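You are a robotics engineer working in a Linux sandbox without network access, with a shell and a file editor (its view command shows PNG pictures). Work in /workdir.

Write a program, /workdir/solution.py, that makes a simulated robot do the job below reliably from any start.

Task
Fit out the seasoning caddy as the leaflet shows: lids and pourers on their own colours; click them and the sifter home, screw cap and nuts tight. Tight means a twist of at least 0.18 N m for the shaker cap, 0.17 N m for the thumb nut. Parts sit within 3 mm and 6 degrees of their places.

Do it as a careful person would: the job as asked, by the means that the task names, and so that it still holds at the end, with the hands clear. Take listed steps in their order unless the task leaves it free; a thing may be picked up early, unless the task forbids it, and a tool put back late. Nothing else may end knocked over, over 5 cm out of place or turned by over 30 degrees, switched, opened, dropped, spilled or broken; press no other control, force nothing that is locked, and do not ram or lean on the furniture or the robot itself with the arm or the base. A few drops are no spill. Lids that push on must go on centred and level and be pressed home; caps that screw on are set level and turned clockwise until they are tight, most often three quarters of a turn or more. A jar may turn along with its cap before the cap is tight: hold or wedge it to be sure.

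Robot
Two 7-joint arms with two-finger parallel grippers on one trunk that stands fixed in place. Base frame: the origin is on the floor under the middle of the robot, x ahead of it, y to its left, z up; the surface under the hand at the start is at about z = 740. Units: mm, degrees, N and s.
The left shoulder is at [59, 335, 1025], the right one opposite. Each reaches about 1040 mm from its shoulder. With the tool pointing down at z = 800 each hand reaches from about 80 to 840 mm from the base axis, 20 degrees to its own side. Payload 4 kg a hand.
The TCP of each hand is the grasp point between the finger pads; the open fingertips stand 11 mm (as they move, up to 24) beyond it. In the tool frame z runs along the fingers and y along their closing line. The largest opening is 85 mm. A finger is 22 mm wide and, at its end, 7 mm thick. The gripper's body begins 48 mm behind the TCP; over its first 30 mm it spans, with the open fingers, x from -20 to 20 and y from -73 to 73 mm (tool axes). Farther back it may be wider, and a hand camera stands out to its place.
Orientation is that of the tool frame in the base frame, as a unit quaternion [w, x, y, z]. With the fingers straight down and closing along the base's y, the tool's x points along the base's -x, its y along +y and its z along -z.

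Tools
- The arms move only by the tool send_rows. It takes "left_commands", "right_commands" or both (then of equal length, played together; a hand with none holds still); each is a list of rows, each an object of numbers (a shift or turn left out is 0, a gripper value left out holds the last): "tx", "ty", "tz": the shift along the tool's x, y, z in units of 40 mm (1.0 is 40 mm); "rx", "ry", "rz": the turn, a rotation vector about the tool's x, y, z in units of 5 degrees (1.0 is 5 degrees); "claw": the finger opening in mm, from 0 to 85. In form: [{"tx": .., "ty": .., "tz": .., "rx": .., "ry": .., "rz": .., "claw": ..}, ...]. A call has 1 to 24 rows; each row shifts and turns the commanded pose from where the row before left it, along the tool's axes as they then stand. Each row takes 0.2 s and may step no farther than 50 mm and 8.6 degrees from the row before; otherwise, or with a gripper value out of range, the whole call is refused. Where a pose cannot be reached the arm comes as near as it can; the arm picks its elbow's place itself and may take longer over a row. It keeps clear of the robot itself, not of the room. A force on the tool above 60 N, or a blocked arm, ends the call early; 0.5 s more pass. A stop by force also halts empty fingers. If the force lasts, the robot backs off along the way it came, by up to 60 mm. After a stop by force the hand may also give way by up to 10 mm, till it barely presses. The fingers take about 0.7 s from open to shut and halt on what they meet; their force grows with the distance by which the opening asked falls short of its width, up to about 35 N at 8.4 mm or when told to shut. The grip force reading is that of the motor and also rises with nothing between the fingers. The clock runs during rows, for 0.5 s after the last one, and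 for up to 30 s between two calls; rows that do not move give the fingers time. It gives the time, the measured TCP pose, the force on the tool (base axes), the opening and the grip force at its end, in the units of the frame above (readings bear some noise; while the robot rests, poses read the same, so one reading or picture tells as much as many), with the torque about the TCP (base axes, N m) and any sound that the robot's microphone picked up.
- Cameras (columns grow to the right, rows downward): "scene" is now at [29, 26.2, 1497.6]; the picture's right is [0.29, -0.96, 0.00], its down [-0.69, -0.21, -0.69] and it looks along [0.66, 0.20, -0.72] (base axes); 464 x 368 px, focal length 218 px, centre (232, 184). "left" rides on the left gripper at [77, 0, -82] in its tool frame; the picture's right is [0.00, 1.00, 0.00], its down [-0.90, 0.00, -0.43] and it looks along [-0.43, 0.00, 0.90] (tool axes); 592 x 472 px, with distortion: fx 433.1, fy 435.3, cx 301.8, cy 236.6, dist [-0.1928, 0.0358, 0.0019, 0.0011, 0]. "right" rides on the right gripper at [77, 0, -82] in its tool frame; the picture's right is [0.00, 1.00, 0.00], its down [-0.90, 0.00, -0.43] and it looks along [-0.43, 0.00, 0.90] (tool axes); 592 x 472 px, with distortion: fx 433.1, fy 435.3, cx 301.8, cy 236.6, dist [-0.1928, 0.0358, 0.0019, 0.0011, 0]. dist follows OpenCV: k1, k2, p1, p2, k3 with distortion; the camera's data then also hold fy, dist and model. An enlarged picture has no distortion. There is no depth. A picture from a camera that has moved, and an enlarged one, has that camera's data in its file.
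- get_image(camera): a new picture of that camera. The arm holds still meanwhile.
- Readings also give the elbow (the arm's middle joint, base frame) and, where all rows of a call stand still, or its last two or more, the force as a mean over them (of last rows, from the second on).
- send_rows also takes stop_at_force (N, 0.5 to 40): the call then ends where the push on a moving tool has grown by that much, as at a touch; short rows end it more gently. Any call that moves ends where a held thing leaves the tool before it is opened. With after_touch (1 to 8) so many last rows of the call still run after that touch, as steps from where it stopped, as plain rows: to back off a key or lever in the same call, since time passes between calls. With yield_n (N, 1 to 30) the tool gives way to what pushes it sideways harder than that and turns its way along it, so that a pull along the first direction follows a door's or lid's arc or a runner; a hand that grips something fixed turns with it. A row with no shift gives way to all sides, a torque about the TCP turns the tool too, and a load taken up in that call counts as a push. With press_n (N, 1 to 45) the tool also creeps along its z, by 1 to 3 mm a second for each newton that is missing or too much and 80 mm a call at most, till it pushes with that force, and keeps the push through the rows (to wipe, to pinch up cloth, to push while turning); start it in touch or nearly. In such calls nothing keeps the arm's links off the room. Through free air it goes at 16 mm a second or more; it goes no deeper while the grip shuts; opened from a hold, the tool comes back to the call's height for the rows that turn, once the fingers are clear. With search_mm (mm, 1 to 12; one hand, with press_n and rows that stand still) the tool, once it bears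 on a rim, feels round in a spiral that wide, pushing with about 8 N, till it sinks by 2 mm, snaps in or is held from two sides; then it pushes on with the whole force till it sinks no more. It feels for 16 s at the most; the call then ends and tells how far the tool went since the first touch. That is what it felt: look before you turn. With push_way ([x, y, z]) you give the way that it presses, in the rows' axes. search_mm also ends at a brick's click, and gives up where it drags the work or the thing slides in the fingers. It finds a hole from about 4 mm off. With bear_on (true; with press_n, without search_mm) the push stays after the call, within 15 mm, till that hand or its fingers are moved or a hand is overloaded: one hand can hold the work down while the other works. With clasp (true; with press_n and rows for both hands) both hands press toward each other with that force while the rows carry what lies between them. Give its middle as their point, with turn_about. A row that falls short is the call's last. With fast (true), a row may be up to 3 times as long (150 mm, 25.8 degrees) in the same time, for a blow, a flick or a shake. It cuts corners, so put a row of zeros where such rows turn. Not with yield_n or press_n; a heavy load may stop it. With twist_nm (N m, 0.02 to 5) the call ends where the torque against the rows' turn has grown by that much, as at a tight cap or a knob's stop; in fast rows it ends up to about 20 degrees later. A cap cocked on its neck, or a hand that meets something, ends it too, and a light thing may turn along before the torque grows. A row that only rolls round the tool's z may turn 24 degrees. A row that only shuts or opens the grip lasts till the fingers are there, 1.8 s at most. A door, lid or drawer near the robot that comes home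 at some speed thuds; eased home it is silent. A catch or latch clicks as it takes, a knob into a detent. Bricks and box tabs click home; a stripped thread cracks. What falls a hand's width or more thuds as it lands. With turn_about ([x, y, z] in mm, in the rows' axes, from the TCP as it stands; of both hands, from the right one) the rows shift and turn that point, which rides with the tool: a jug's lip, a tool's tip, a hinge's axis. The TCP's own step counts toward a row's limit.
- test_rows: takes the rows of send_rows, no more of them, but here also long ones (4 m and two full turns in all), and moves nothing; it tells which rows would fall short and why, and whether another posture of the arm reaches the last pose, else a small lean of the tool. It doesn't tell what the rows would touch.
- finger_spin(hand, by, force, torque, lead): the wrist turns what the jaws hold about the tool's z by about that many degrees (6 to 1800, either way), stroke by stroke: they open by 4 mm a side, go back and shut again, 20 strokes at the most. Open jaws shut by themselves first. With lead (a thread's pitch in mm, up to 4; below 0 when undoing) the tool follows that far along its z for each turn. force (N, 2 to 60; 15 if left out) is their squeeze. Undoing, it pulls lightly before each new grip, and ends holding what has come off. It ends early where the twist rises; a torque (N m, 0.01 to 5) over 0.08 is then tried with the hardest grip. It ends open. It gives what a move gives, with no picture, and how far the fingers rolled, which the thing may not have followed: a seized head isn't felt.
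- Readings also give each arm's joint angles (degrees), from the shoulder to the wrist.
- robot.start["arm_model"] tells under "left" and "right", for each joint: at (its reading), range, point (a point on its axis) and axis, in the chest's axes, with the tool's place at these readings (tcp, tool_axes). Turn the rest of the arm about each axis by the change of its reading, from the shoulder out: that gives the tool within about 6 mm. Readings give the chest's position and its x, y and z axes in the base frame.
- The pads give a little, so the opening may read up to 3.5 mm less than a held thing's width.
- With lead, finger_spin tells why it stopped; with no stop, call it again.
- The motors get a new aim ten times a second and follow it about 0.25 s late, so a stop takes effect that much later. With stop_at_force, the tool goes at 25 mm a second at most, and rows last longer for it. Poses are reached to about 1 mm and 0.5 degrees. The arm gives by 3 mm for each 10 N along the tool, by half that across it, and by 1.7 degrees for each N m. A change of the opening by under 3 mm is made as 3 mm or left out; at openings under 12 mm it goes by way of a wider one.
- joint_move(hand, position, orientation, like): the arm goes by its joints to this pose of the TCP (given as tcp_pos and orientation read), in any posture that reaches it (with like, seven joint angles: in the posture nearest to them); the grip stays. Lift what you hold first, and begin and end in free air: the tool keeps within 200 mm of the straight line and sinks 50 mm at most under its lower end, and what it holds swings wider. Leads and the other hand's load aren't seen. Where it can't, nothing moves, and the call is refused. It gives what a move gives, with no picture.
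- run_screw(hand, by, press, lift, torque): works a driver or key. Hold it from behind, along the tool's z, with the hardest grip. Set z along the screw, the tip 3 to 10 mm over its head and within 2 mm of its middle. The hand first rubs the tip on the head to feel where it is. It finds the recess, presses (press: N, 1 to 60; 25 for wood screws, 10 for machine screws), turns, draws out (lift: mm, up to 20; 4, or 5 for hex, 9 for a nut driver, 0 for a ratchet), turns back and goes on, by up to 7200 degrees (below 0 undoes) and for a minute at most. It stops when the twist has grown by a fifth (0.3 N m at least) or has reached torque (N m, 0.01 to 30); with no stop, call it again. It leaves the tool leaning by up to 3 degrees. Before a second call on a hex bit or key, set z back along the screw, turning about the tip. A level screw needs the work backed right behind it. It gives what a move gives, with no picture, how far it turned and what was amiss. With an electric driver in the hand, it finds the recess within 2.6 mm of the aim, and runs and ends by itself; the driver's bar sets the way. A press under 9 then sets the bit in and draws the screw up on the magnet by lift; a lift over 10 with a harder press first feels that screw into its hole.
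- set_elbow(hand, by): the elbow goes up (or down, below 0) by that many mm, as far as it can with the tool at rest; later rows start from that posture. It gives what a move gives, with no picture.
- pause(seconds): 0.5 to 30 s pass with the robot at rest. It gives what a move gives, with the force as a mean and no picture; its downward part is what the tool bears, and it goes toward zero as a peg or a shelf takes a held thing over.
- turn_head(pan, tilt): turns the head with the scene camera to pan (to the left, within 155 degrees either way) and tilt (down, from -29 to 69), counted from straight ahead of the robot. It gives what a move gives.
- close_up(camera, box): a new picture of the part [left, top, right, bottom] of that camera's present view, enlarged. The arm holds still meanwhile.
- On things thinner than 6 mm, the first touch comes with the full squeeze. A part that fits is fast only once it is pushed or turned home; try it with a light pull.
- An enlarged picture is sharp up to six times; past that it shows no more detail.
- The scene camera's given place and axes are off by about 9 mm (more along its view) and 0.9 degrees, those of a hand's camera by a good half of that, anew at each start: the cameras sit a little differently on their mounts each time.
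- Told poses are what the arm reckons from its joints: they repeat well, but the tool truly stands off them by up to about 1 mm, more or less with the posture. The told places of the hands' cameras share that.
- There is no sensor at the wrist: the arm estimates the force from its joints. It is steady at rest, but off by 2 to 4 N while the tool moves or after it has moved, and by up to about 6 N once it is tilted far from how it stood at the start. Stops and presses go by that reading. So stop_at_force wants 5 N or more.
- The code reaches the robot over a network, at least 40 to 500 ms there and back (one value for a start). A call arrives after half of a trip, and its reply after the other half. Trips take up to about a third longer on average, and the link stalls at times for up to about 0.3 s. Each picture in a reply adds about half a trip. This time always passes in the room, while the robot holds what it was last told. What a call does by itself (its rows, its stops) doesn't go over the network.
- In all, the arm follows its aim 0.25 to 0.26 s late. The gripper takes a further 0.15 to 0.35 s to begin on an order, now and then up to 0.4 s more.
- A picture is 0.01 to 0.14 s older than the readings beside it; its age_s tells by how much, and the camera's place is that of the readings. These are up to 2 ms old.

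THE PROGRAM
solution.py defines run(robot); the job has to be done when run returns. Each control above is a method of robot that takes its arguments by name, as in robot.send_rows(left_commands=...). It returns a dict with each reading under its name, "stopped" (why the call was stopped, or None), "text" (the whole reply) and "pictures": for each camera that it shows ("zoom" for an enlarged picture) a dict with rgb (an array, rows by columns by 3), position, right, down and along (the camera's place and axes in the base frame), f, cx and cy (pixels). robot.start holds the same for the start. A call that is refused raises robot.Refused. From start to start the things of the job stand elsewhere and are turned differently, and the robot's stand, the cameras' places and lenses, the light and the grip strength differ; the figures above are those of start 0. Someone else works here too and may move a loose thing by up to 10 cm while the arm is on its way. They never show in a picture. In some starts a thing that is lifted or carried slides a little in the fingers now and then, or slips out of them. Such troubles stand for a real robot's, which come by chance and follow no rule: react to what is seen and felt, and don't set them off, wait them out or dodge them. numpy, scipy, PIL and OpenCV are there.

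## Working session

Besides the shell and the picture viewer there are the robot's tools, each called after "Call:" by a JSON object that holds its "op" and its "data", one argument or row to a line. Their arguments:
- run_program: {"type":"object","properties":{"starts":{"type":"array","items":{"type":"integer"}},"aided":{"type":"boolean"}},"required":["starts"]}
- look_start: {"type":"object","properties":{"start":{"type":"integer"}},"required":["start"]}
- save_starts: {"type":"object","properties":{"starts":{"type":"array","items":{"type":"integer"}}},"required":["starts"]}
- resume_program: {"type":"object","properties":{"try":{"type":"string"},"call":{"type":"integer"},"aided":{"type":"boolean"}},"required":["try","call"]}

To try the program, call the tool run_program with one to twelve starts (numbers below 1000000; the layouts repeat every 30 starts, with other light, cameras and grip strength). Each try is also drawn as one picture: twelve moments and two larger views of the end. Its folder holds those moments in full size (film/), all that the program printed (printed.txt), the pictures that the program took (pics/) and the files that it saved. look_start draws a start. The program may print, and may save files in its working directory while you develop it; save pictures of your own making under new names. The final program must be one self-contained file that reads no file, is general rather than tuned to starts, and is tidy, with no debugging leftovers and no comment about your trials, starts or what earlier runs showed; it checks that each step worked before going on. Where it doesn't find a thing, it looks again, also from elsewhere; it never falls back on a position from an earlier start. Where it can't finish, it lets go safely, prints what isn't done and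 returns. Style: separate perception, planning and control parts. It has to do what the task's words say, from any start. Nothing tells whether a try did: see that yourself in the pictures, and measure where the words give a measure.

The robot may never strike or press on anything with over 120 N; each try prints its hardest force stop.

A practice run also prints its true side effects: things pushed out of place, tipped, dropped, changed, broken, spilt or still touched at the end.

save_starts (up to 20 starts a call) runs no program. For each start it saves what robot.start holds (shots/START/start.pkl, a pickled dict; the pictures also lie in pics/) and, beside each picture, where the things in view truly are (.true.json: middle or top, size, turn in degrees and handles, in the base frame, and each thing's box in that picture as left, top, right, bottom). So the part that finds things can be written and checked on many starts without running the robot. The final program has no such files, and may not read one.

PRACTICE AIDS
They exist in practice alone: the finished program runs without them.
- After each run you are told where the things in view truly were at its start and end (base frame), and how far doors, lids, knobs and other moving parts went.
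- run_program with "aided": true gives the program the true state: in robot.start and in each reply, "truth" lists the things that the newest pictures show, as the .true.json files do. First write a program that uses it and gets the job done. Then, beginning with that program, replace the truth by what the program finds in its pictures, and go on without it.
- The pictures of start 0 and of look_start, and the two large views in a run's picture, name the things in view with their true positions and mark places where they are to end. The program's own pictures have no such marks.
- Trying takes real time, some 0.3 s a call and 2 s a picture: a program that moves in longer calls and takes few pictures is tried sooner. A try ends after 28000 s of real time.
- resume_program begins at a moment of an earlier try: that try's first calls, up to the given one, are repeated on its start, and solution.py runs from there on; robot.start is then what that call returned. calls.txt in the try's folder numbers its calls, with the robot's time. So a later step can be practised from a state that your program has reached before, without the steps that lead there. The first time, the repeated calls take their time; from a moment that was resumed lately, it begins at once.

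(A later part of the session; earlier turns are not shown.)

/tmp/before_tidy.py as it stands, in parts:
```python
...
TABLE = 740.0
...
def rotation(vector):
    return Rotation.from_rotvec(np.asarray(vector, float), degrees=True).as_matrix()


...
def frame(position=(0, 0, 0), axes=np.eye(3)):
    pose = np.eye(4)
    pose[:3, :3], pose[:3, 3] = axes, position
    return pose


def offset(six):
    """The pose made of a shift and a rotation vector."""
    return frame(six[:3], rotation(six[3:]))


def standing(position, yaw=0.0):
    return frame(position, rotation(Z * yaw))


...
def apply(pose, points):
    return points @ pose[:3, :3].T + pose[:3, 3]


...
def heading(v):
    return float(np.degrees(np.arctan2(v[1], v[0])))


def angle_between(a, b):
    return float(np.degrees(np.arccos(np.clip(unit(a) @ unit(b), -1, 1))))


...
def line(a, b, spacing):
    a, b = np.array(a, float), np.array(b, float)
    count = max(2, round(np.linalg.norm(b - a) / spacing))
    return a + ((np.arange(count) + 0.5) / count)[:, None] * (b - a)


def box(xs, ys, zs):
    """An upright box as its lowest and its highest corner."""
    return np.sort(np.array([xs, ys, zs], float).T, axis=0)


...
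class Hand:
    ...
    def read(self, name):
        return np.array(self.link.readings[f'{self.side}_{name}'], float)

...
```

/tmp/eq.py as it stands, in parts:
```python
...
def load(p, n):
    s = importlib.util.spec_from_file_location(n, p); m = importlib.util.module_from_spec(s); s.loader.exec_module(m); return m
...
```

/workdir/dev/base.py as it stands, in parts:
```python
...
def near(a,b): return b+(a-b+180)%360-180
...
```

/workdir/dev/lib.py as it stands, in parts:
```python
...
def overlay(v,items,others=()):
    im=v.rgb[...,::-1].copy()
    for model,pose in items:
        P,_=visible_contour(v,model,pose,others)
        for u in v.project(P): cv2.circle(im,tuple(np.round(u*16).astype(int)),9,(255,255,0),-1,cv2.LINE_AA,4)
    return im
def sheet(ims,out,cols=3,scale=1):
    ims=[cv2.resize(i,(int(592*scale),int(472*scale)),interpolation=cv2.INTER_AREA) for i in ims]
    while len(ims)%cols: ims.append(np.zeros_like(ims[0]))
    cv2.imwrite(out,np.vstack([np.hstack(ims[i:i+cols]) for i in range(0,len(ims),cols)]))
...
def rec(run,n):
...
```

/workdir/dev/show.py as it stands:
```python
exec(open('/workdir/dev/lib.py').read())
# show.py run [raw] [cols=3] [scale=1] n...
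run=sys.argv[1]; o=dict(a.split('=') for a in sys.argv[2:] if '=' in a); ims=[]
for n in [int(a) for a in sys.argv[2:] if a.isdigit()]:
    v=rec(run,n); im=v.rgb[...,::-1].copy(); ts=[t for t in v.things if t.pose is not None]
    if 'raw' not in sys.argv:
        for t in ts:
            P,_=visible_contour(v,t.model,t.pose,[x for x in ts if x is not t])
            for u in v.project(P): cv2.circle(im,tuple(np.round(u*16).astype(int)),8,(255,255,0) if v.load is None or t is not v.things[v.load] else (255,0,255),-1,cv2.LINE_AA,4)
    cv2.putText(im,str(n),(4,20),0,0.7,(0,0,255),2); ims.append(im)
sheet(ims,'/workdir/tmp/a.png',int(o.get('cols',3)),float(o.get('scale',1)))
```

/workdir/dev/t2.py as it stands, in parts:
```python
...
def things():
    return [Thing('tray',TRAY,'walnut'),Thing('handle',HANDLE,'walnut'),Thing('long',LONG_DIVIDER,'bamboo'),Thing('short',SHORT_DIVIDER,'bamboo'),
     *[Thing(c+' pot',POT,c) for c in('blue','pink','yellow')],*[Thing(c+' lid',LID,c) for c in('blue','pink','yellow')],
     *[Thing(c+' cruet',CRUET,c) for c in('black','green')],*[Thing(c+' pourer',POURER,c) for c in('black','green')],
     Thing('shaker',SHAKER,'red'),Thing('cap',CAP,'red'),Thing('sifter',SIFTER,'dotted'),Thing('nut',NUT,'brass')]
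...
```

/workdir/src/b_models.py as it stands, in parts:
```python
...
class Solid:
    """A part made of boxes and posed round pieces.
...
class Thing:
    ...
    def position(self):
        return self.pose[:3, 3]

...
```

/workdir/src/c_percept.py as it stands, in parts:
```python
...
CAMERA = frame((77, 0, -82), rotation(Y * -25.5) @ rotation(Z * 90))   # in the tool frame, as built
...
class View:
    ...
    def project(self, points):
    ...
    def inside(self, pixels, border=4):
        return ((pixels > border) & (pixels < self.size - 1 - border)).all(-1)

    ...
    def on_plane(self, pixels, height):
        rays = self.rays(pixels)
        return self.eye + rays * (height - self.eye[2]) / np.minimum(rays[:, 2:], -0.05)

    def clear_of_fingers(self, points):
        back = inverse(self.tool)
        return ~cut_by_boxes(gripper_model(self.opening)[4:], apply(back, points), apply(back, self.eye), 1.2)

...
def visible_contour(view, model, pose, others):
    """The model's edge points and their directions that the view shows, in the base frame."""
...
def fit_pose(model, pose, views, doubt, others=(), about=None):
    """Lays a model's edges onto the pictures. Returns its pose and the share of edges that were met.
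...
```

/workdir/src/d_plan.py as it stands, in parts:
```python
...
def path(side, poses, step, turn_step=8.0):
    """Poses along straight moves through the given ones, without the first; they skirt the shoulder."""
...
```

View /workdir/runs/041_start48/film.png

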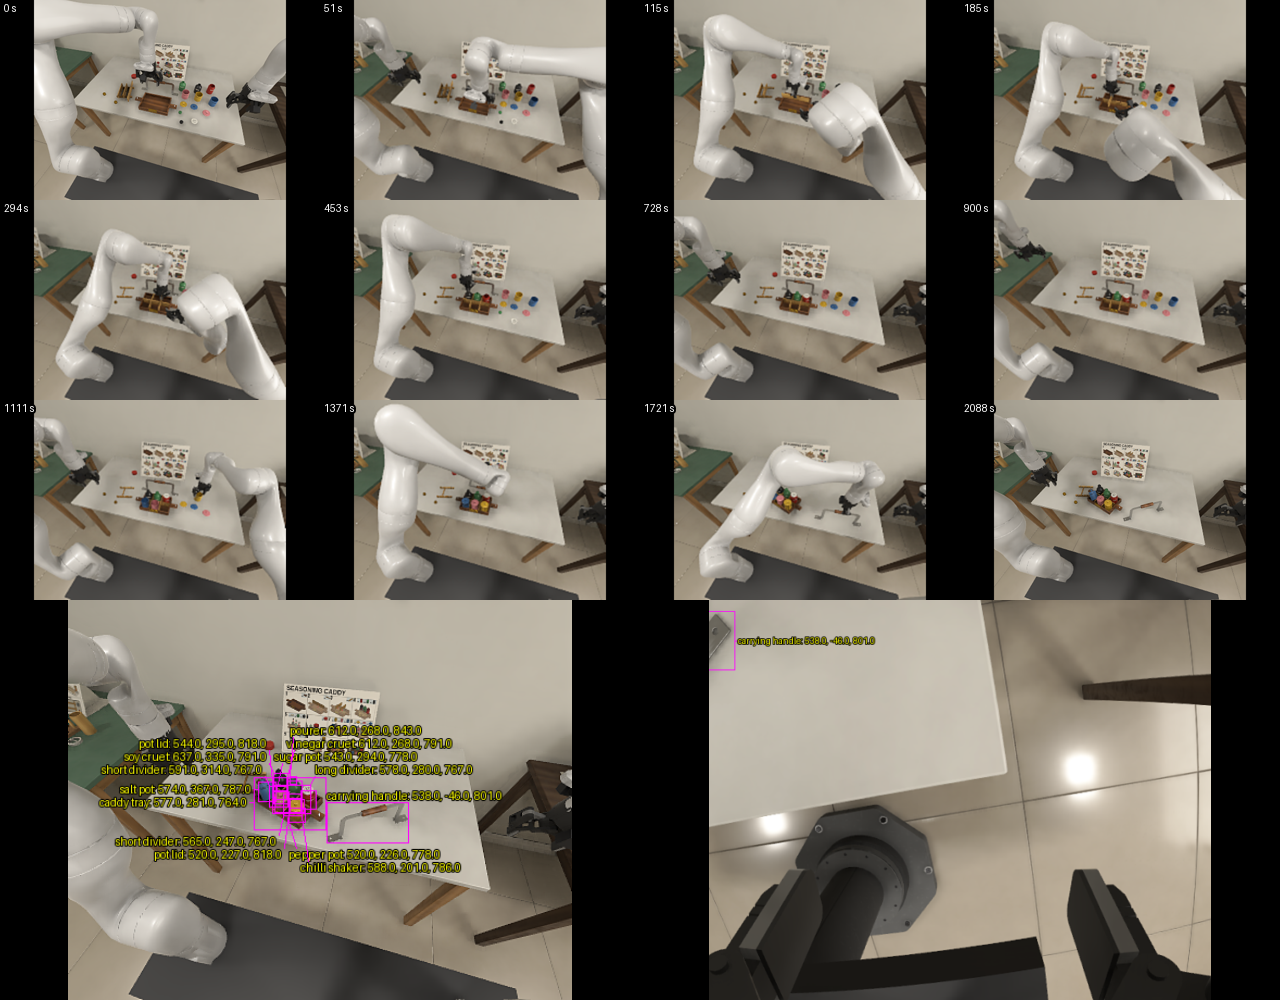

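```bash
cd /workdir; python3 dev/show.py 041_start48 cols=3 scale=0.75 58 59 60 61 63 77; grep -n "p58\|p60\|p61" runs/041_start48/log.txt | cut -c1-220 | head -20
```

```text
217:[296 p58 543s]   posture left -5 [-15  59  -5  51  -1  51  14] 4 51
218:[296 p58 543s] refresh cap [0. 0. 0.] 0.00 0.00
219:[296 p58 543s] refresh cap [0. 0. 0.] 0.00 0.00
222:[302 p60 550s]   posture left -23 [-42  50 -29  72 -14  36  61] -23 33
223:[302 p60 550s] hunt cap [828.95 477.21 760.  ] 1 0.31 [837.5  484.01 758.23] 45.18 []
224:[305 p60 555s]   <test_rows> None | left hand would fall short: row 13, 14 (row 13: joint 4 at its end (1 is at the shoulder); short by 18.0 mm and 0.0 degrees; another posture of the arm reaches the last pose)
225:[306 p60 555s]   <test_rows> None | left hand would fall short: row 11, 12 (row 11: joint 4 at its end (1 is at the shoulder); short by 11.0 mm and 4.0 degrees; another posture of the arm reaches the last pose)
226:[307 p60 555s]   <test_rows> None | every row is in reach
227:[307 p60 555s] rescue cap 7 [614.01 711.04 740.  ] 1.00 False
228:[307 p60 555s] pick cap left 51.40 [829.25 470.55 778.51 272.51  25.8  -20.37]
229:[310 p61 563s]   posture left 17 [  11   59   21   59   12   44 -102] 100 43
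230:[310 p61 563s] refresh cap [-4.64  0.48  0.  ] -0.18 0.37
231:[310 p61 563s] refresh cap [-4.64  0.48  0.  ] -0.18 0.37
232:[313 p61 570s]   <send_rows> stopped in row 1 (left hand): the held thing left the tool; the commanded pose is now the measured one | stopped in row 1 (left hand): the held thing left the tool; the commanded pose is 
233:[313 p61 570s] grip 0.00 28.1
```

View /workdir/tmp/a.png

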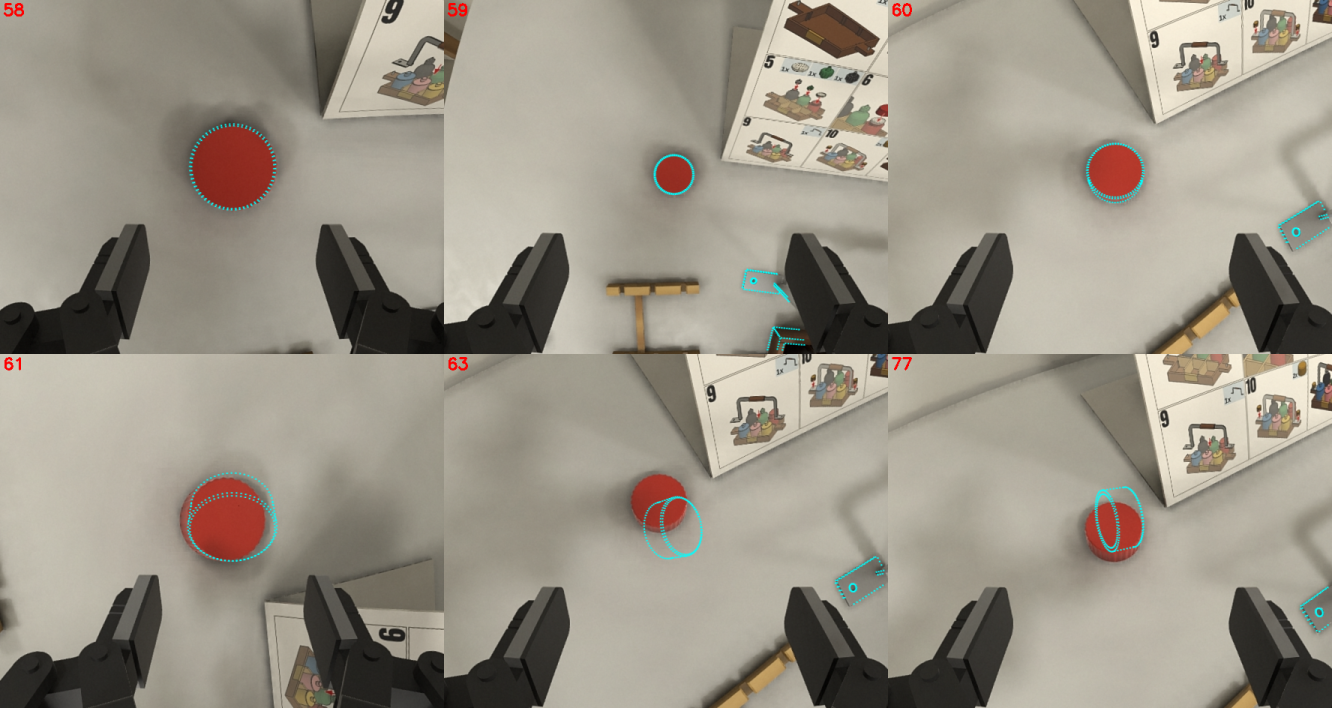

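```bash
cd /workdir; ls shots | tr '\n' ' '; ls shots/0 shots/0/pics; python3 - <<'EOF'
import json,glob
d=json.load(open(sorted(glob.glob('/workdir/shots/0/pics/*scene.true.json'))[0]))
t=d.get('things',d) if isinstance(d,dict) else d
print([x['name'] for x in t]); print(t[0])
EOF
cat dev/show.py; grep -n -i "leaflet" src/*.py | cut -c1-170
```

```text
0 1 10 11 12 13 14 15 16 17 18 19 2 3 4 5 6 7 8 9 shots/0:
pics
start.pkl

shots/0/pics:
000_left.json
000_left.png
000_left.true.json
000_right.json
000_right.png
000_right.true.json
000_scene.json
000_scene.png
000_scene.true.json
['caddy tray', 'long divider', 'short divider', 'short divider', 'salt pot', 'sugar pot', 'pepper pot', 'soy cruet', 'vinegar cruet', 'chilli shaker', 'carrying handle', 'pot lid', 'pot lid', 'pot lid', 'pourer', 'pourer']
{'name': 'caddy tray', 'centre': [569.0, 213.0, 764.0], 'size': [332.0, 158.0, 48.0], 'yaw': -77.0, 'tilt': 0, 'foot_top_z': [740.0, 788.0], 'box': [188, 190, 266, 227]}
exec(open('/workdir/dev/lib.py').read())
# show.py run [raw] [cols=3] [scale=1] n...
run=sys.argv[1]; o=dict(a.split('=') for a in sys.argv[2:] if '=' in a); ims=[]
for n in [int(a) for a in sys.argv[2:] if a.isdigit()]:
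    v=rec(run,n); im=v.rgb[...,::-1].copy(); ts=[t for t in v.things if t.pose is not None]
    if 'raw' not in sys.argv:
        for t in ts:
            P,_=visible_contour(v,t.model,t.pose,[x for x in ts if x is not t])
            for u in v.project(P): cv2.circle(im,tuple(np.round(u*16).astype(int)),8,(255,255,0) if v.load is None or t is not v.things[v.load] else (255,0,255),-1,cv2.LINE_AA,4)
    cv2.putText(im,str(n),(4,20),0,0.7,(0,0,255),2); ims.append(im)
sheet(ims,'/workdir/tmp/a.png',int(o.get('cols',3)),float(o.get('scale',1)))
src/b_models.py:209:LEAFLET = Solid([box((135, 145), (-100, 330), (0, 250))], spacing=10.0)     # it stands behind the handle
src/b_models.py:210:LEAFLET.cloud = np.vstack([LEAFLET.cloud, LEAFLET.cloud - 50 * X])          # and the hands leave it room
src/c_percept.py:329:    if other.model in (TRAY, PLATE, RACK, LEAFLET):
src/f_job.py:28:        self.rack, self.leaflet = Thing('rack', RACK, 'bamboo'), Thing('leaflet', LEAFLET, 'printed')
src/f_job.py:34:        return [thing for thing in [*self.things, self.plate, self.rack, self.leaflet]
src/f_job.py:115:        self.leaflet.pose = frame(self.handle.position)
src/f_job.py:229:            plan = thing.is_upright and plan_transfer(thing, goal, self.obstacles(thing, self.leaflet), sides, leans)
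src/f_job.py:319:        for play, spared in ((14, ()), (7, (self.leaflet,))):
src/f_job.py:396:# ====================================================================== the job: the leaflet's steps
src/f_job.py:407:        """The leaflet's steps in their order, each as the part, what fits it, and where."""
```

```bash
cd /workdir; cat dev/lib.py; ls runs | awk -F_start '{print $2%30}' | sort -n | uniq | tr '\n' ' '; python3 - <<'EOF'
exec(open('/workdir/dev/lib.py').read())
ims=[]
for r in ('041_start48','041_start47','039_start33'):
    for n in (1,9,14):
        im=cv2.imread(f'/workdir/runs/{r}/v/{n:03d}.png'); cv2.putText(im,f'{r} {n}',(4,20),0,0.7,(0,0,255),2); ims.append(im)
sheet(ims,'/workdir/tmp/a.png',3,0.75)
EOF
```

```text
import glob,pickle,time,sys,os
def note(*a): pass
exec(''.join(open(f).read() for f in sorted(glob.glob('/workdir/src/[a-e]_*.py'))))
np.set_printoptions(suppress=True,precision=2,linewidth=170)
def load(f,six=np.zeros(6)):
    p,(P,R),w=pickle.load(open(f,'rb'))
    v=View(p,tool_of(p),w,np.array(six,float)); v.bias=v.tool[:3,3]-P; v.dR=rotation_vector(R.T@v.tool[:3,:3])
    return v
def overlay(v,items,others=()):
    im=v.rgb[...,::-1].copy()
    for model,pose in items:
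        P,_=visible_contour(v,model,pose,others)
        for u in v.project(P): cv2.circle(im,tuple(np.round(u*16).astype(int)),9,(255,255,0),-1,cv2.LINE_AA,4)
    return im
def sheet(ims,out,cols=3,scale=1):
    ims=[cv2.resize(i,(int(592*scale),int(472*scale)),interpolation=cv2.INTER_AREA) for i in ims]
    while len(ims)%cols: ims.append(np.zeros_like(ims[0]))
    cv2.imwrite(out,np.vstack([np.hstack(ims[i:i+cols]) for i in range(0,len(ims),cols)]))
MODELS=[TRAY,HANDLE,LONG_DIVIDER,SHORT_DIVIDER,SHORT_DIVIDER,CRUET,CRUET,SHAKER,POURER,POURER,SIFTER,CAP,POT,POT,POT,LID,LID,LID,NUT,NUT]
COLS='walnut walnut bamboo bamboo bamboo black green red black green dotted red blue pink yellow blue pink yellow brass brass'.split()
def rec(run,n):
    d=pickle.load(open(f'/workdir/runs/{run}/v/{n:03d}.pkl','rb')); rgb=cv2.imread(f'/workdir/runs/{run}/v/{n:03d}.png')[...,::-1].copy()
    v=View(dict(rgb=rgb,f=d['focal'][0],fy=d['focal'][1],cx=d['centre'][0]+.5,cy=d['centre'][1]+.5,dist=d['lens']),d['tool'],d['opening'],d['mount'])
    v.things=[Thing(str(i),m,c) for i,(m,c) in enumerate(zip(MODELS,COLS))]
    for t,p in zip(v.things,d['poses']): t.pose=p
    v.load=d['load']; v.grip=d['grip']
    if v.load is not None: v.things[v.load].pose=v.tool@v.grip
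    return v
0 1 2 3 4 5 6 7 8 9 10 11 12 13 14 15 16 17 18 
```

View /workdir/tmp/a.png

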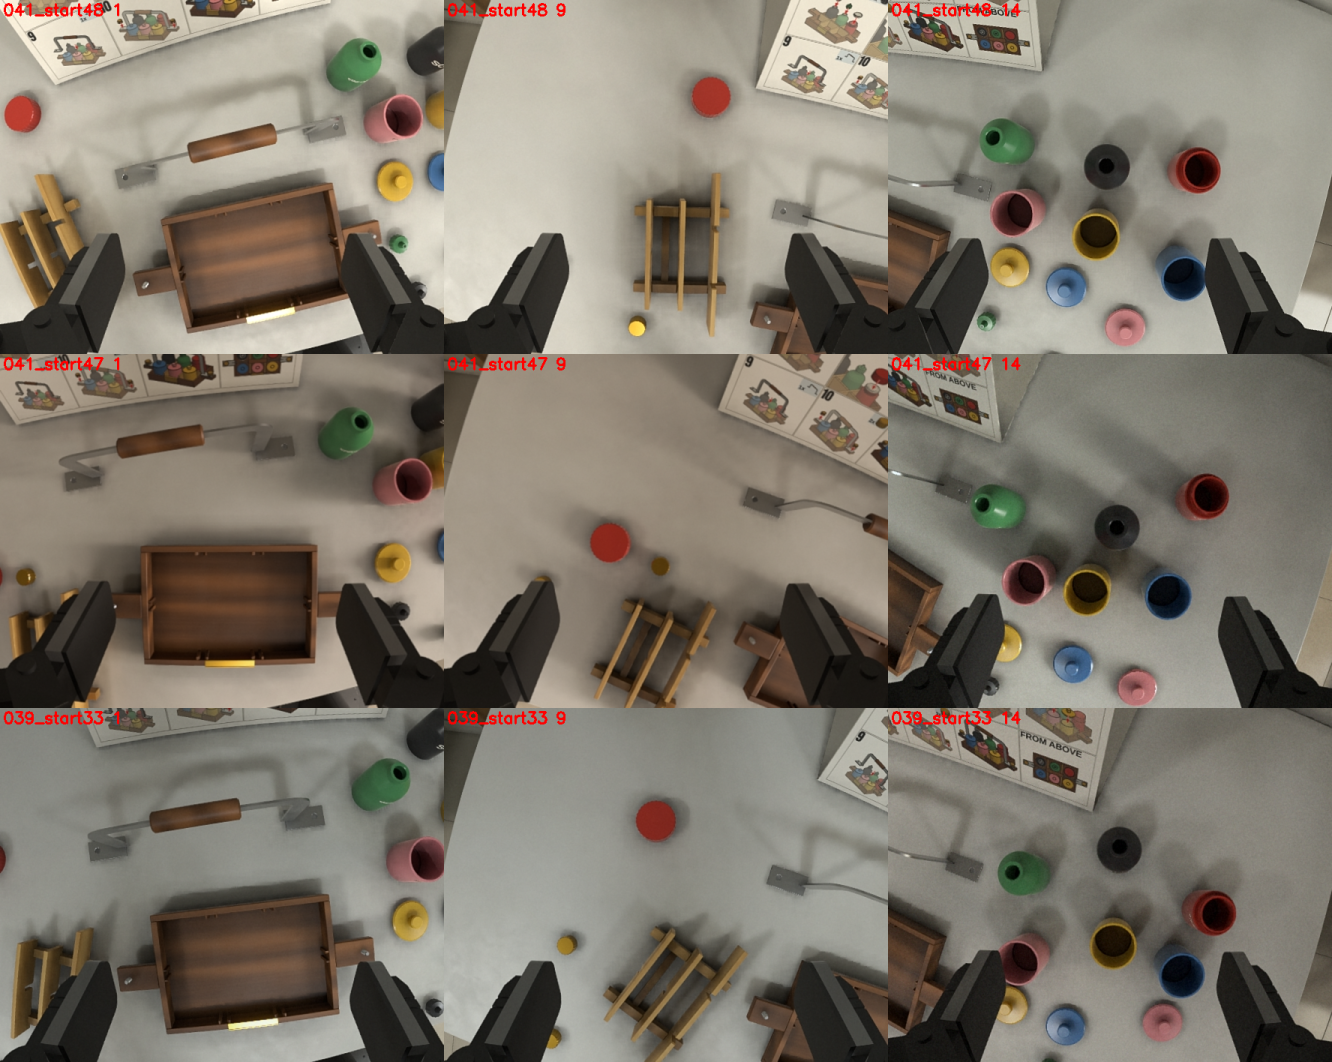

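```bash
cd /workdir; python3 - <<'EOF'
exec(open('/workdir/dev/lib.py').read())
for r,a,b in (('041_start48',(417,119),(205,93)),('041_start47',(367,73),(151,116)),('039_start33',(500,97),(272,135))):
    A=rec(r,9).on_plane(np.array([a],float),TABLE)[0]; B=rec(r,14).on_plane(np.array([b],float),TABLE)[0]
    print(r,A,B,np.linalg.norm(A-B),heading(A-B),(A+B)/2, rec(r,16).things[1].position)
ims=[]
for s in range(0,20,2):
    im=cv2.imread(f'/workdir/shots/{s}/pics/000_scene.png')[40:200,150:350]; ims.append(cv2.resize(im,(592,472),interpolation=cv2.INTER_CUBIC))
ims.append(cv2.imread('/workdir/runs/041_start48/v/059.png')); ims.append(cv2.imread('/workdir/runs/041_start48/v/077.png'))
sheet(ims,'/workdir/tmp/a.png',4,0.6)
EOF
```

```text
041_start48 [865.64 415.72 740.  ] [899.8    3.71 740.  ] 413.42147521655846 94.7401840172481 [882.72 209.71 740.  ] [713.55 190.2  740.  ]
041_start47 [898.76 475.74 740.  ] [856.67  60.99 740.  ] 416.8797708896658 84.20642243026086 [877.71 268.36 740.  ] [780.56 247.24 740.  ]
039_start33 [916.57 340.03 740.  ] [877.65 -71.81 740.  ] 413.67824910173454 84.60111055756872 [897.11 134.11 740.  ] [759.49 221.72 740.  ]
```

View /workdir/tmp/a.png

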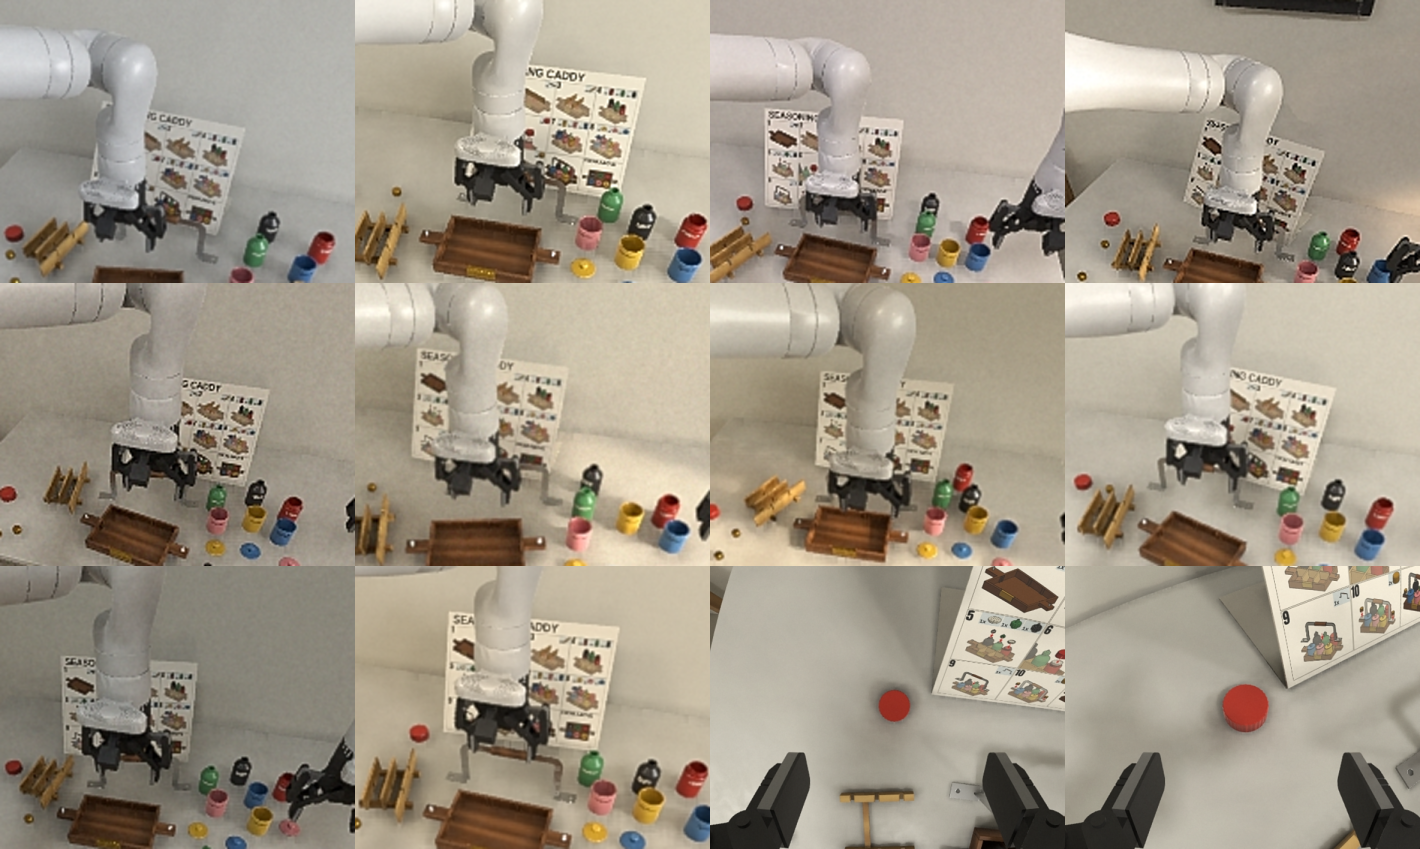

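```bash
cd /workdir; python3 - <<'EOF'
exec(open('/workdir/dev/lib.py').read())
r='041_start48'
def model(lean,h=300):
    up=rotation(Y*lean)@Z; n=rotation(Y*lean)@-X
    e=[((0,-207,0),(0,207,0),n,-up,0)]+[(np.array((0,207*s,0)),np.array((0,207*s,0))+up*h,n,Y*s,0) for s in (1,-1)]
    return Solid([box((500,501),(0,1),(0,1))],e)
views=[rec(r,n) for n in (1,9,14,58,59,60,61,63,77)]
pose=standing((882.7,209.7,740),4.7)
best=None
for lean in range(8,32,2):
    p,s=fit_pose(model(lean),pose,views,(2,2,0,0,0,0.5)); print(lean,p[:3,3],round(heading(p[:3,0]),2),round(s,3))
    if best is None or s>best[0]: best=(s,lean,p)
s,lean,p=best
ims=[]
allv=[(n,rec(r,n)) for n in range(59,135)]
u,w=np.meshgrid(np.arange(240,-240,-0.75),np.arange(380,-20,-0.75))
P=apply(p@frame(axes=rotation(Y*lean)),np.stack([0*u,u,w],-1).reshape(-1,3))
cov=sorted([((v.inside(v.project(P[::50]))&v.clear_of_fingers(P[::50])).mean(),n) for n,v in allv],reverse=True); print(cov[:12])
for n in (59,cov[0][1],cov[5][1],14):
    v=rec(r,n); uv=v.project(P).reshape(*u.shape,2).astype(np.float32); im=cv2.remap(v.rgb[...,::-1].copy(),uv,None,cv2.INTER_LINEAR)
    for y in range(-200,201,50): x=int((240-y)/.75); cv2.line(im,(x,520),(x,533),(0,0,255)); cv2.putText(im,str(y),(x,530),0,0.35,(0,0,255))
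    for z in range(0,381,50): y=int((380-z)/.75); cv2.line(im,(0,y),(15,y),(0,0,255)); cv2.putText(im,str(z),(15,y),0,0.35,(0,0,255))
    ims.append(im)
cv2.imwrite('/workdir/tmp/a.png',np.vstack([np.hstack(ims[:2]),np.hstack(ims[2:])]))
EOF
```

```text
8 [884.15 212.61 740.  ] 4.9 0.467
10 [884.13 213.19 740.  ] 4.89 0.483
12 [884.16 212.66 740.  ] 4.9 0.489
14 [884.52 208.41 740.  ] 4.91 0.488
16 [884.64 206.8  740.  ] 4.91 0.499
18 [884.65 206.55 740.  ] 4.91 0.509
20 [884.7  206.01 740.  ] 4.91 0.526
22 [884.65 206.71 740.  ] 4.91 0.548
24 [884.74 205.41 740.  ] 4.92 0.567
26 [884.78 204.92 740.  ] 4.95 0.58
28 [884.14 213.02 740.  ] 4.96 0.632
30 [884.23 211.87 740.  ] 4.89 0.662
[(np.float64(0.3227033352837917), 90), (np.float64(0.3133411351667642), 104), (np.float64(0.30895260386190754), 76), (np.float64(0.3016383850204798), 118), (np.float64(0.2987126974839087), 132), (np.float64(0.2956407255705091), 62), (np.float64(0.294031597425395), 59), (np.float64(0.22249853715623172), 91), (np.float64(0.2179637214745465), 77), (np.float64(0.2173785839672323), 105), (np.float64(0.20889409011117613), 119), (np.float64(0.20845523698069046), 133)]
```

View /workdir/tmp/a.png

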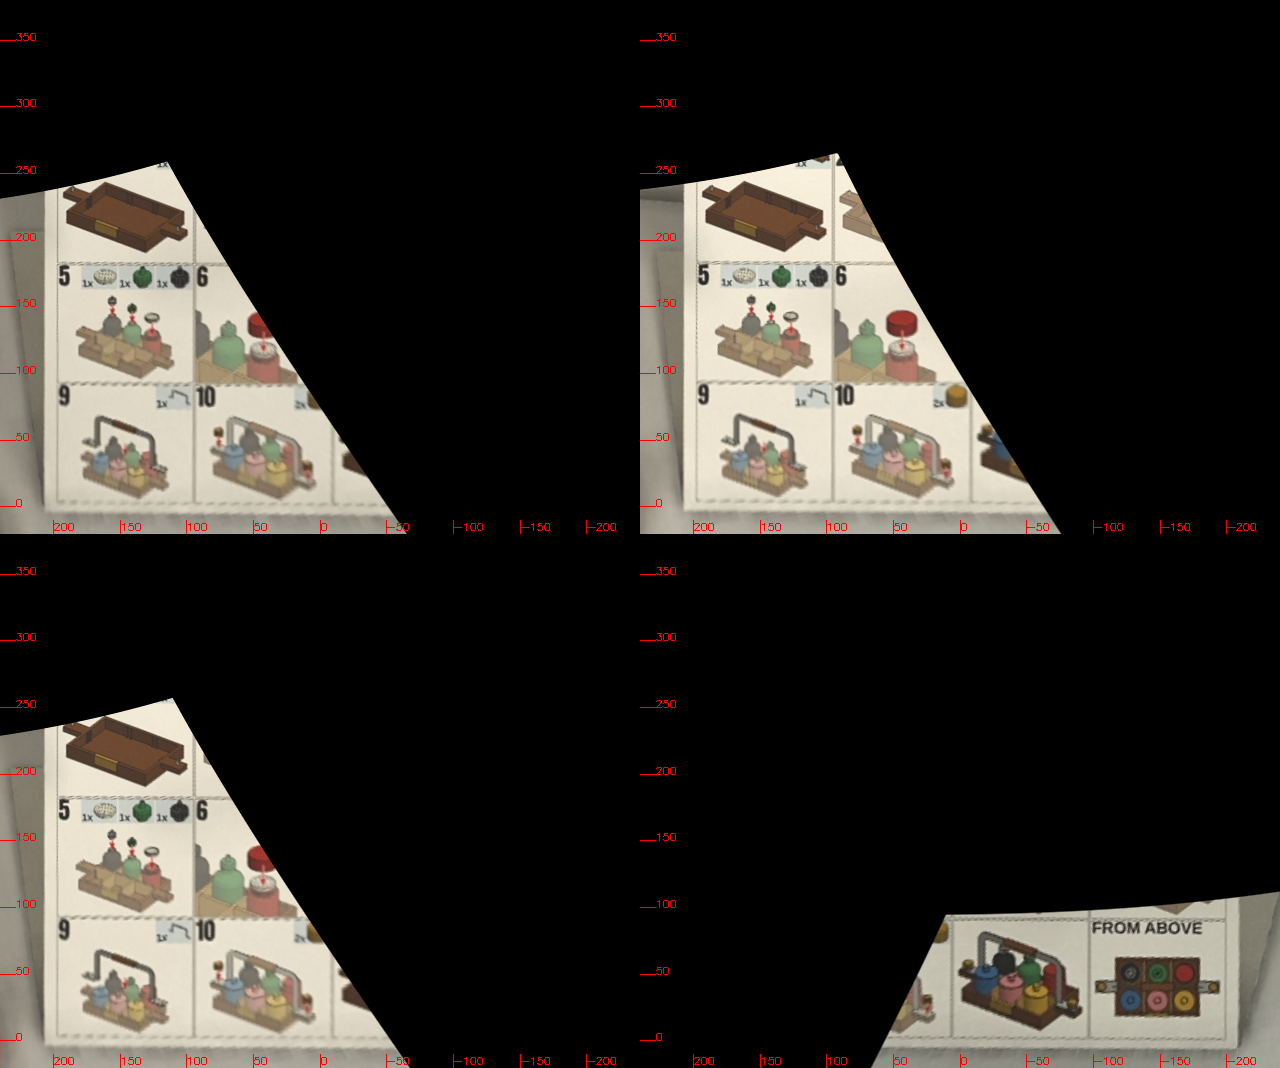

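```bash
cd /workdir; cat > /tmp/lf.py <<'EOF'
exec(open('/workdir/dev/lib.py').read())
def model(w=210,cw=100.3,ch=87.5,m=8):
    lines=[((0,-w,z),(0,w,z)) for z in (0,m+ch,m+2*ch)]+[((0,y,0),(0,y,270)) for y in (-w,-cw,0,cw,w)]
    return Solid([box((0,2),(-w,w),(0,310))],[(a,b,-X,-X,0) for a,b in lines],spacing=6.0)
r='041_start48'
views=[rec(r,n) for n in (1,9,14,58,59,60,61,63,77)]
for cw,ch,m in ((100.3,87.5,8),(100,87,8),(100.7,88,8),(100.3,87.5,7),(100.3,86.5,8),(100.3,88.5,7)):
    pose=frame((877,209.7,750),rotation(Z*4.9)@rotation(Y*30))
    for k in range(3): pose,s=fit_pose(model(210,cw,ch,m),pose,views,(3,3,3,0.3,1.5,0.5))
    print(cw,ch,m,pose[:3,3],angle_between(pose[:3,2],Z),heading(pose[:3,1])-90,s)
sheet([overlay(v,[(model(),pose)]) for v in (views[0],views[1],views[2],views[4],views[5],views[8])],'/workdir/tmp/a.png',3,0.75)
EOF
python3 /tmp/lf.py
```

```text
100.3 87.5 8 [881.7  210.91 745.89] 30.16043047102304 4.842285238248493 0.7281358884675103
100 87 8 [881.49 210.73 746.51] 30.50436825878151 4.8135434148498035 0.7262830128093258
100.7 88 8 [881.79 210.88 745.61] 29.816293504548934 4.833687180959458 0.7382244221983421
100.3 87.5 7 [881.51 211.11 746.66] 30.561571018175375 4.863108060784427 0.7243165885396465
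100.3 86.5 8 [881.44 211.09 746.65] 30.760565366112914 4.850202467145351 0.7205474082480419
100.3 88.5 7 [881.78 211.   745.87] 29.92770975652579 4.863269763818096 0.7244846676964332
```

View /workdir/tmp/a.png

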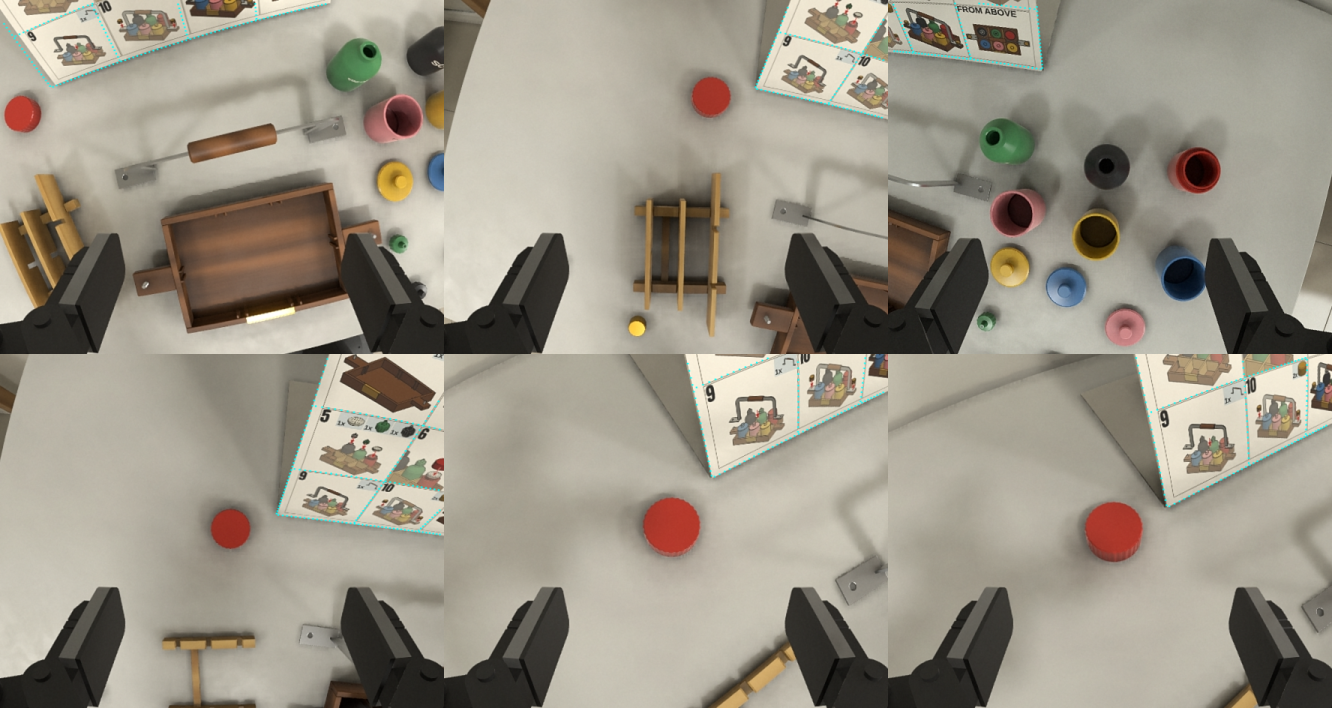

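```bash
cd /workdir; cat > /tmp/lf2.py <<'EOF'
exec(open('/workdir/dev/lib.py').read())
def leaflet_model():
    across = [((0, -210, z), (0, 210, z)) for z in (0, 8, 96, 184)]
    upward = [((0, y, 0), (0, y, 270)) for y in (-210, -201.4, -100.7, 0, 100.7, 201.4, 210)]
    return Solid([box((0, 2), (-210, 210), (0, 310))], [(*ends, -X, -X, 0) for ends in across + upward], spacing=8.0)
LEAFLET=leaflet_model()
def find_leaflet(views, near):
    results=[]
    for x, y in itertools.product(range(-40, 121, 40), range(-160, 161, 40)):
        guess = frame(near + (x, y, 6), rotation(Y * 30))
        pose, support = fit_pose(LEAFLET, guess, views, (10, 10, 0, 0, 0, 4))
        count = sum(len(visible_contour(view, LEAFLET, pose, ())[0]) for view in views)
        results.append((count * (support - 0.3), pose, support, count))
    return sorted(results,key=lambda r:-r[0])
ims=[]
for r in sorted(glob.glob('/workdir/runs/039*')+glob.glob('/workdir/runs/04[01]*'))[int(sys.argv[1])::2]:
    r=os.path.basename(r); views=[rec(r,n) for n in (1,9,14)]; v=rec(r,17)
    views[0].pose=views[0].tool@CAMERA@offset(pickle.load(open(f'/workdir/runs/{r}/v/009.pkl','rb'))['mount'])
    P=np.array([t.position for t in v.things]); near=np.array([P[:,0].max(),v.things[0].position[1],TABLE])
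    t=time.time(); res=find_leaflet(views,near); b=res[0]
    o=next(x for x in res if np.linalg.norm(x[1][:3,3]-b[1][:3,3])>20)
    print(r,near[:2].round(),b[1][:2,3].round(),round(heading(b[1][:3,1])-90,1),'s %.2f n %d m %.0f'%(b[2],b[3],b[0]),'hits',sum(np.linalg.norm(x[1][:3,3]-b[1][:3,3])<5 for x in res),'| next',(o[1]-b[1])[:2,3].round(),'%.2f %.0f'%(o[2],o[0]),'t %.0f'%(time.time()-t),flush=True)
EOF
export OMP_NUM_THREADS=1 OPENBLAS_NUM_THREADS=1; python3 /tmp/lf2.py 0 > /tmp/o0 & python3 /tmp/lf2.py 1 > /tmp/o1; wait; cat /tmp/o0 /tmp/o1 | sort
```

```text
039_start30 [893. 213.] [875. 272.] -5.3 s 0.62 n 400 m 126 hits 4 | next [ 10. 103.] 0.56 87 t 2
039_start31 [795. 224.] [892. 130.] -7.4 s 0.66 n 382 m 139 hits 2 | next [ 13. 100.] 0.52 78 t 3
039_start32 [814. 217.] [876. 145.] 0.5 s 0.69 n 437 m 172 hits 2 | next [-0. 28.] 0.48 79 t 3
039_start33 [829. 203.] [894. 136.] -5.7 s 0.72 n 376 m 157 hits 2 | next [ -10. -100.] 0.52 83 t 2
039_start34 [854. 195.] [804. 260.] 1.9 s 0.56 n 528 m 135 hits 2 | next [ -2. 101.] 0.47 82 t 2
039_start35 [898. 218.] [850. 299.] -5.3 s 0.74 n 446 m 195 hits 1 | next [  9. 100.] 0.63 128 t 2
039_start36 [858. 209.] [894. 346.] -8.6 s 0.37 n 360 m 24 hits 1 | next [-20. -97.] 0.35 21 t 2
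039_start37 [783. 196.] [887.  82.] -8.0 s 0.37 n 383 m 25 hits 1 | next [14. 35.] 0.31 4 t 3
039_start38 [816. 212.] [881. 129.] 0.0 s 0.68 n 403 m 153 hits 2 | next [ -0. -33.] 0.46 62 t 3
039_start39 [839. 191.] [886. 250.] -0.3 s 0.69 n 389 m 151 hits 2 | next [  0. 101.] 0.59 99 t 3
040_start40 [860. 203.] [883. 277.] -3.4 s 0.63 n 386 m 129 hits 2 | next [  6. 101.] 0.54 82 t 2
040_start41 [792. 215.] [873. 342.] -10.5 s 0.56 n 396 m 105 hits 1 | next [-22. -97.] 0.48 87 t 3
040_start42 [896. 195.] [897. 190.] 0.8 s 0.58 n 352 m 98 hits 1 | next [-1. 99.] 0.45 55 t 2
040_start43 [844. 220.] [843. 241.] -7.6 s 0.67 n 494 m 184 hits 2 | next [ 13. 100.] 0.58 124 t 3
040_start44 [832. 203.] [878. 155.] -9.3 s 0.75 n 413 m 185 hits 1 | next [16. 98.] 0.55 95 t 3
040_start45 [893. 199.] [978. 350.] -2.4 s 0.45 n 135 m 20 hits 1 | next [ -2. -43.] 0.42 16 t 2
040_start46 [846. 223.] [860. 276.] 8.4 s 0.58 n 422 m 119 hits 1 | next [-15.  99.] 0.49 78 t 3
041_start44 [832. 203.] [878. 155.] -9.5 s 0.68 n 418 m 160 hits 1 | next [ 17. 101.] 0.50 75 t 3
041_start46 [846. 223.] [860. 278.] 8.3 s 0.60 n 426 m 128 hits 1 | next [-14.  97.] 0.52 91 t 3
041_start47 [851. 216.] [874. 267.] -5.5 s 0.59 n 418 m 123 hits 2 | next [ 3. 29.] 0.49 75 t 3
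041_start48 [834. 185.] [880. 211.] 4.2 s 0.70 n 418 m 166 hits 2 | next [-7. 98.] 0.55 103 t 3
```

```bash
cd /workdir; cat > /tmp/lf3.py <<'EOF'
src=open('/tmp/lf2.py').read(); exec(src[:src.index('ims=[]')])
ims=[]
for r,(x,y,a) in (('039_start34',(804,260,1.9)),('039_start36',(894,346,-8.6)),('039_start37',(887,82,-8)),('040_start45',(978,350,-2.4))):
    for n in (1,9,14): ims.append(overlay(rec(r,n),[(LEAFLET,frame((x,y,746),rotation(Z*a)@rotation(Y*30)))]))
sheet(ims,'/workdir/tmp/a.png',3,0.62)
EOF
python3 /tmp/lf3.py
```

```text
(no output)
```

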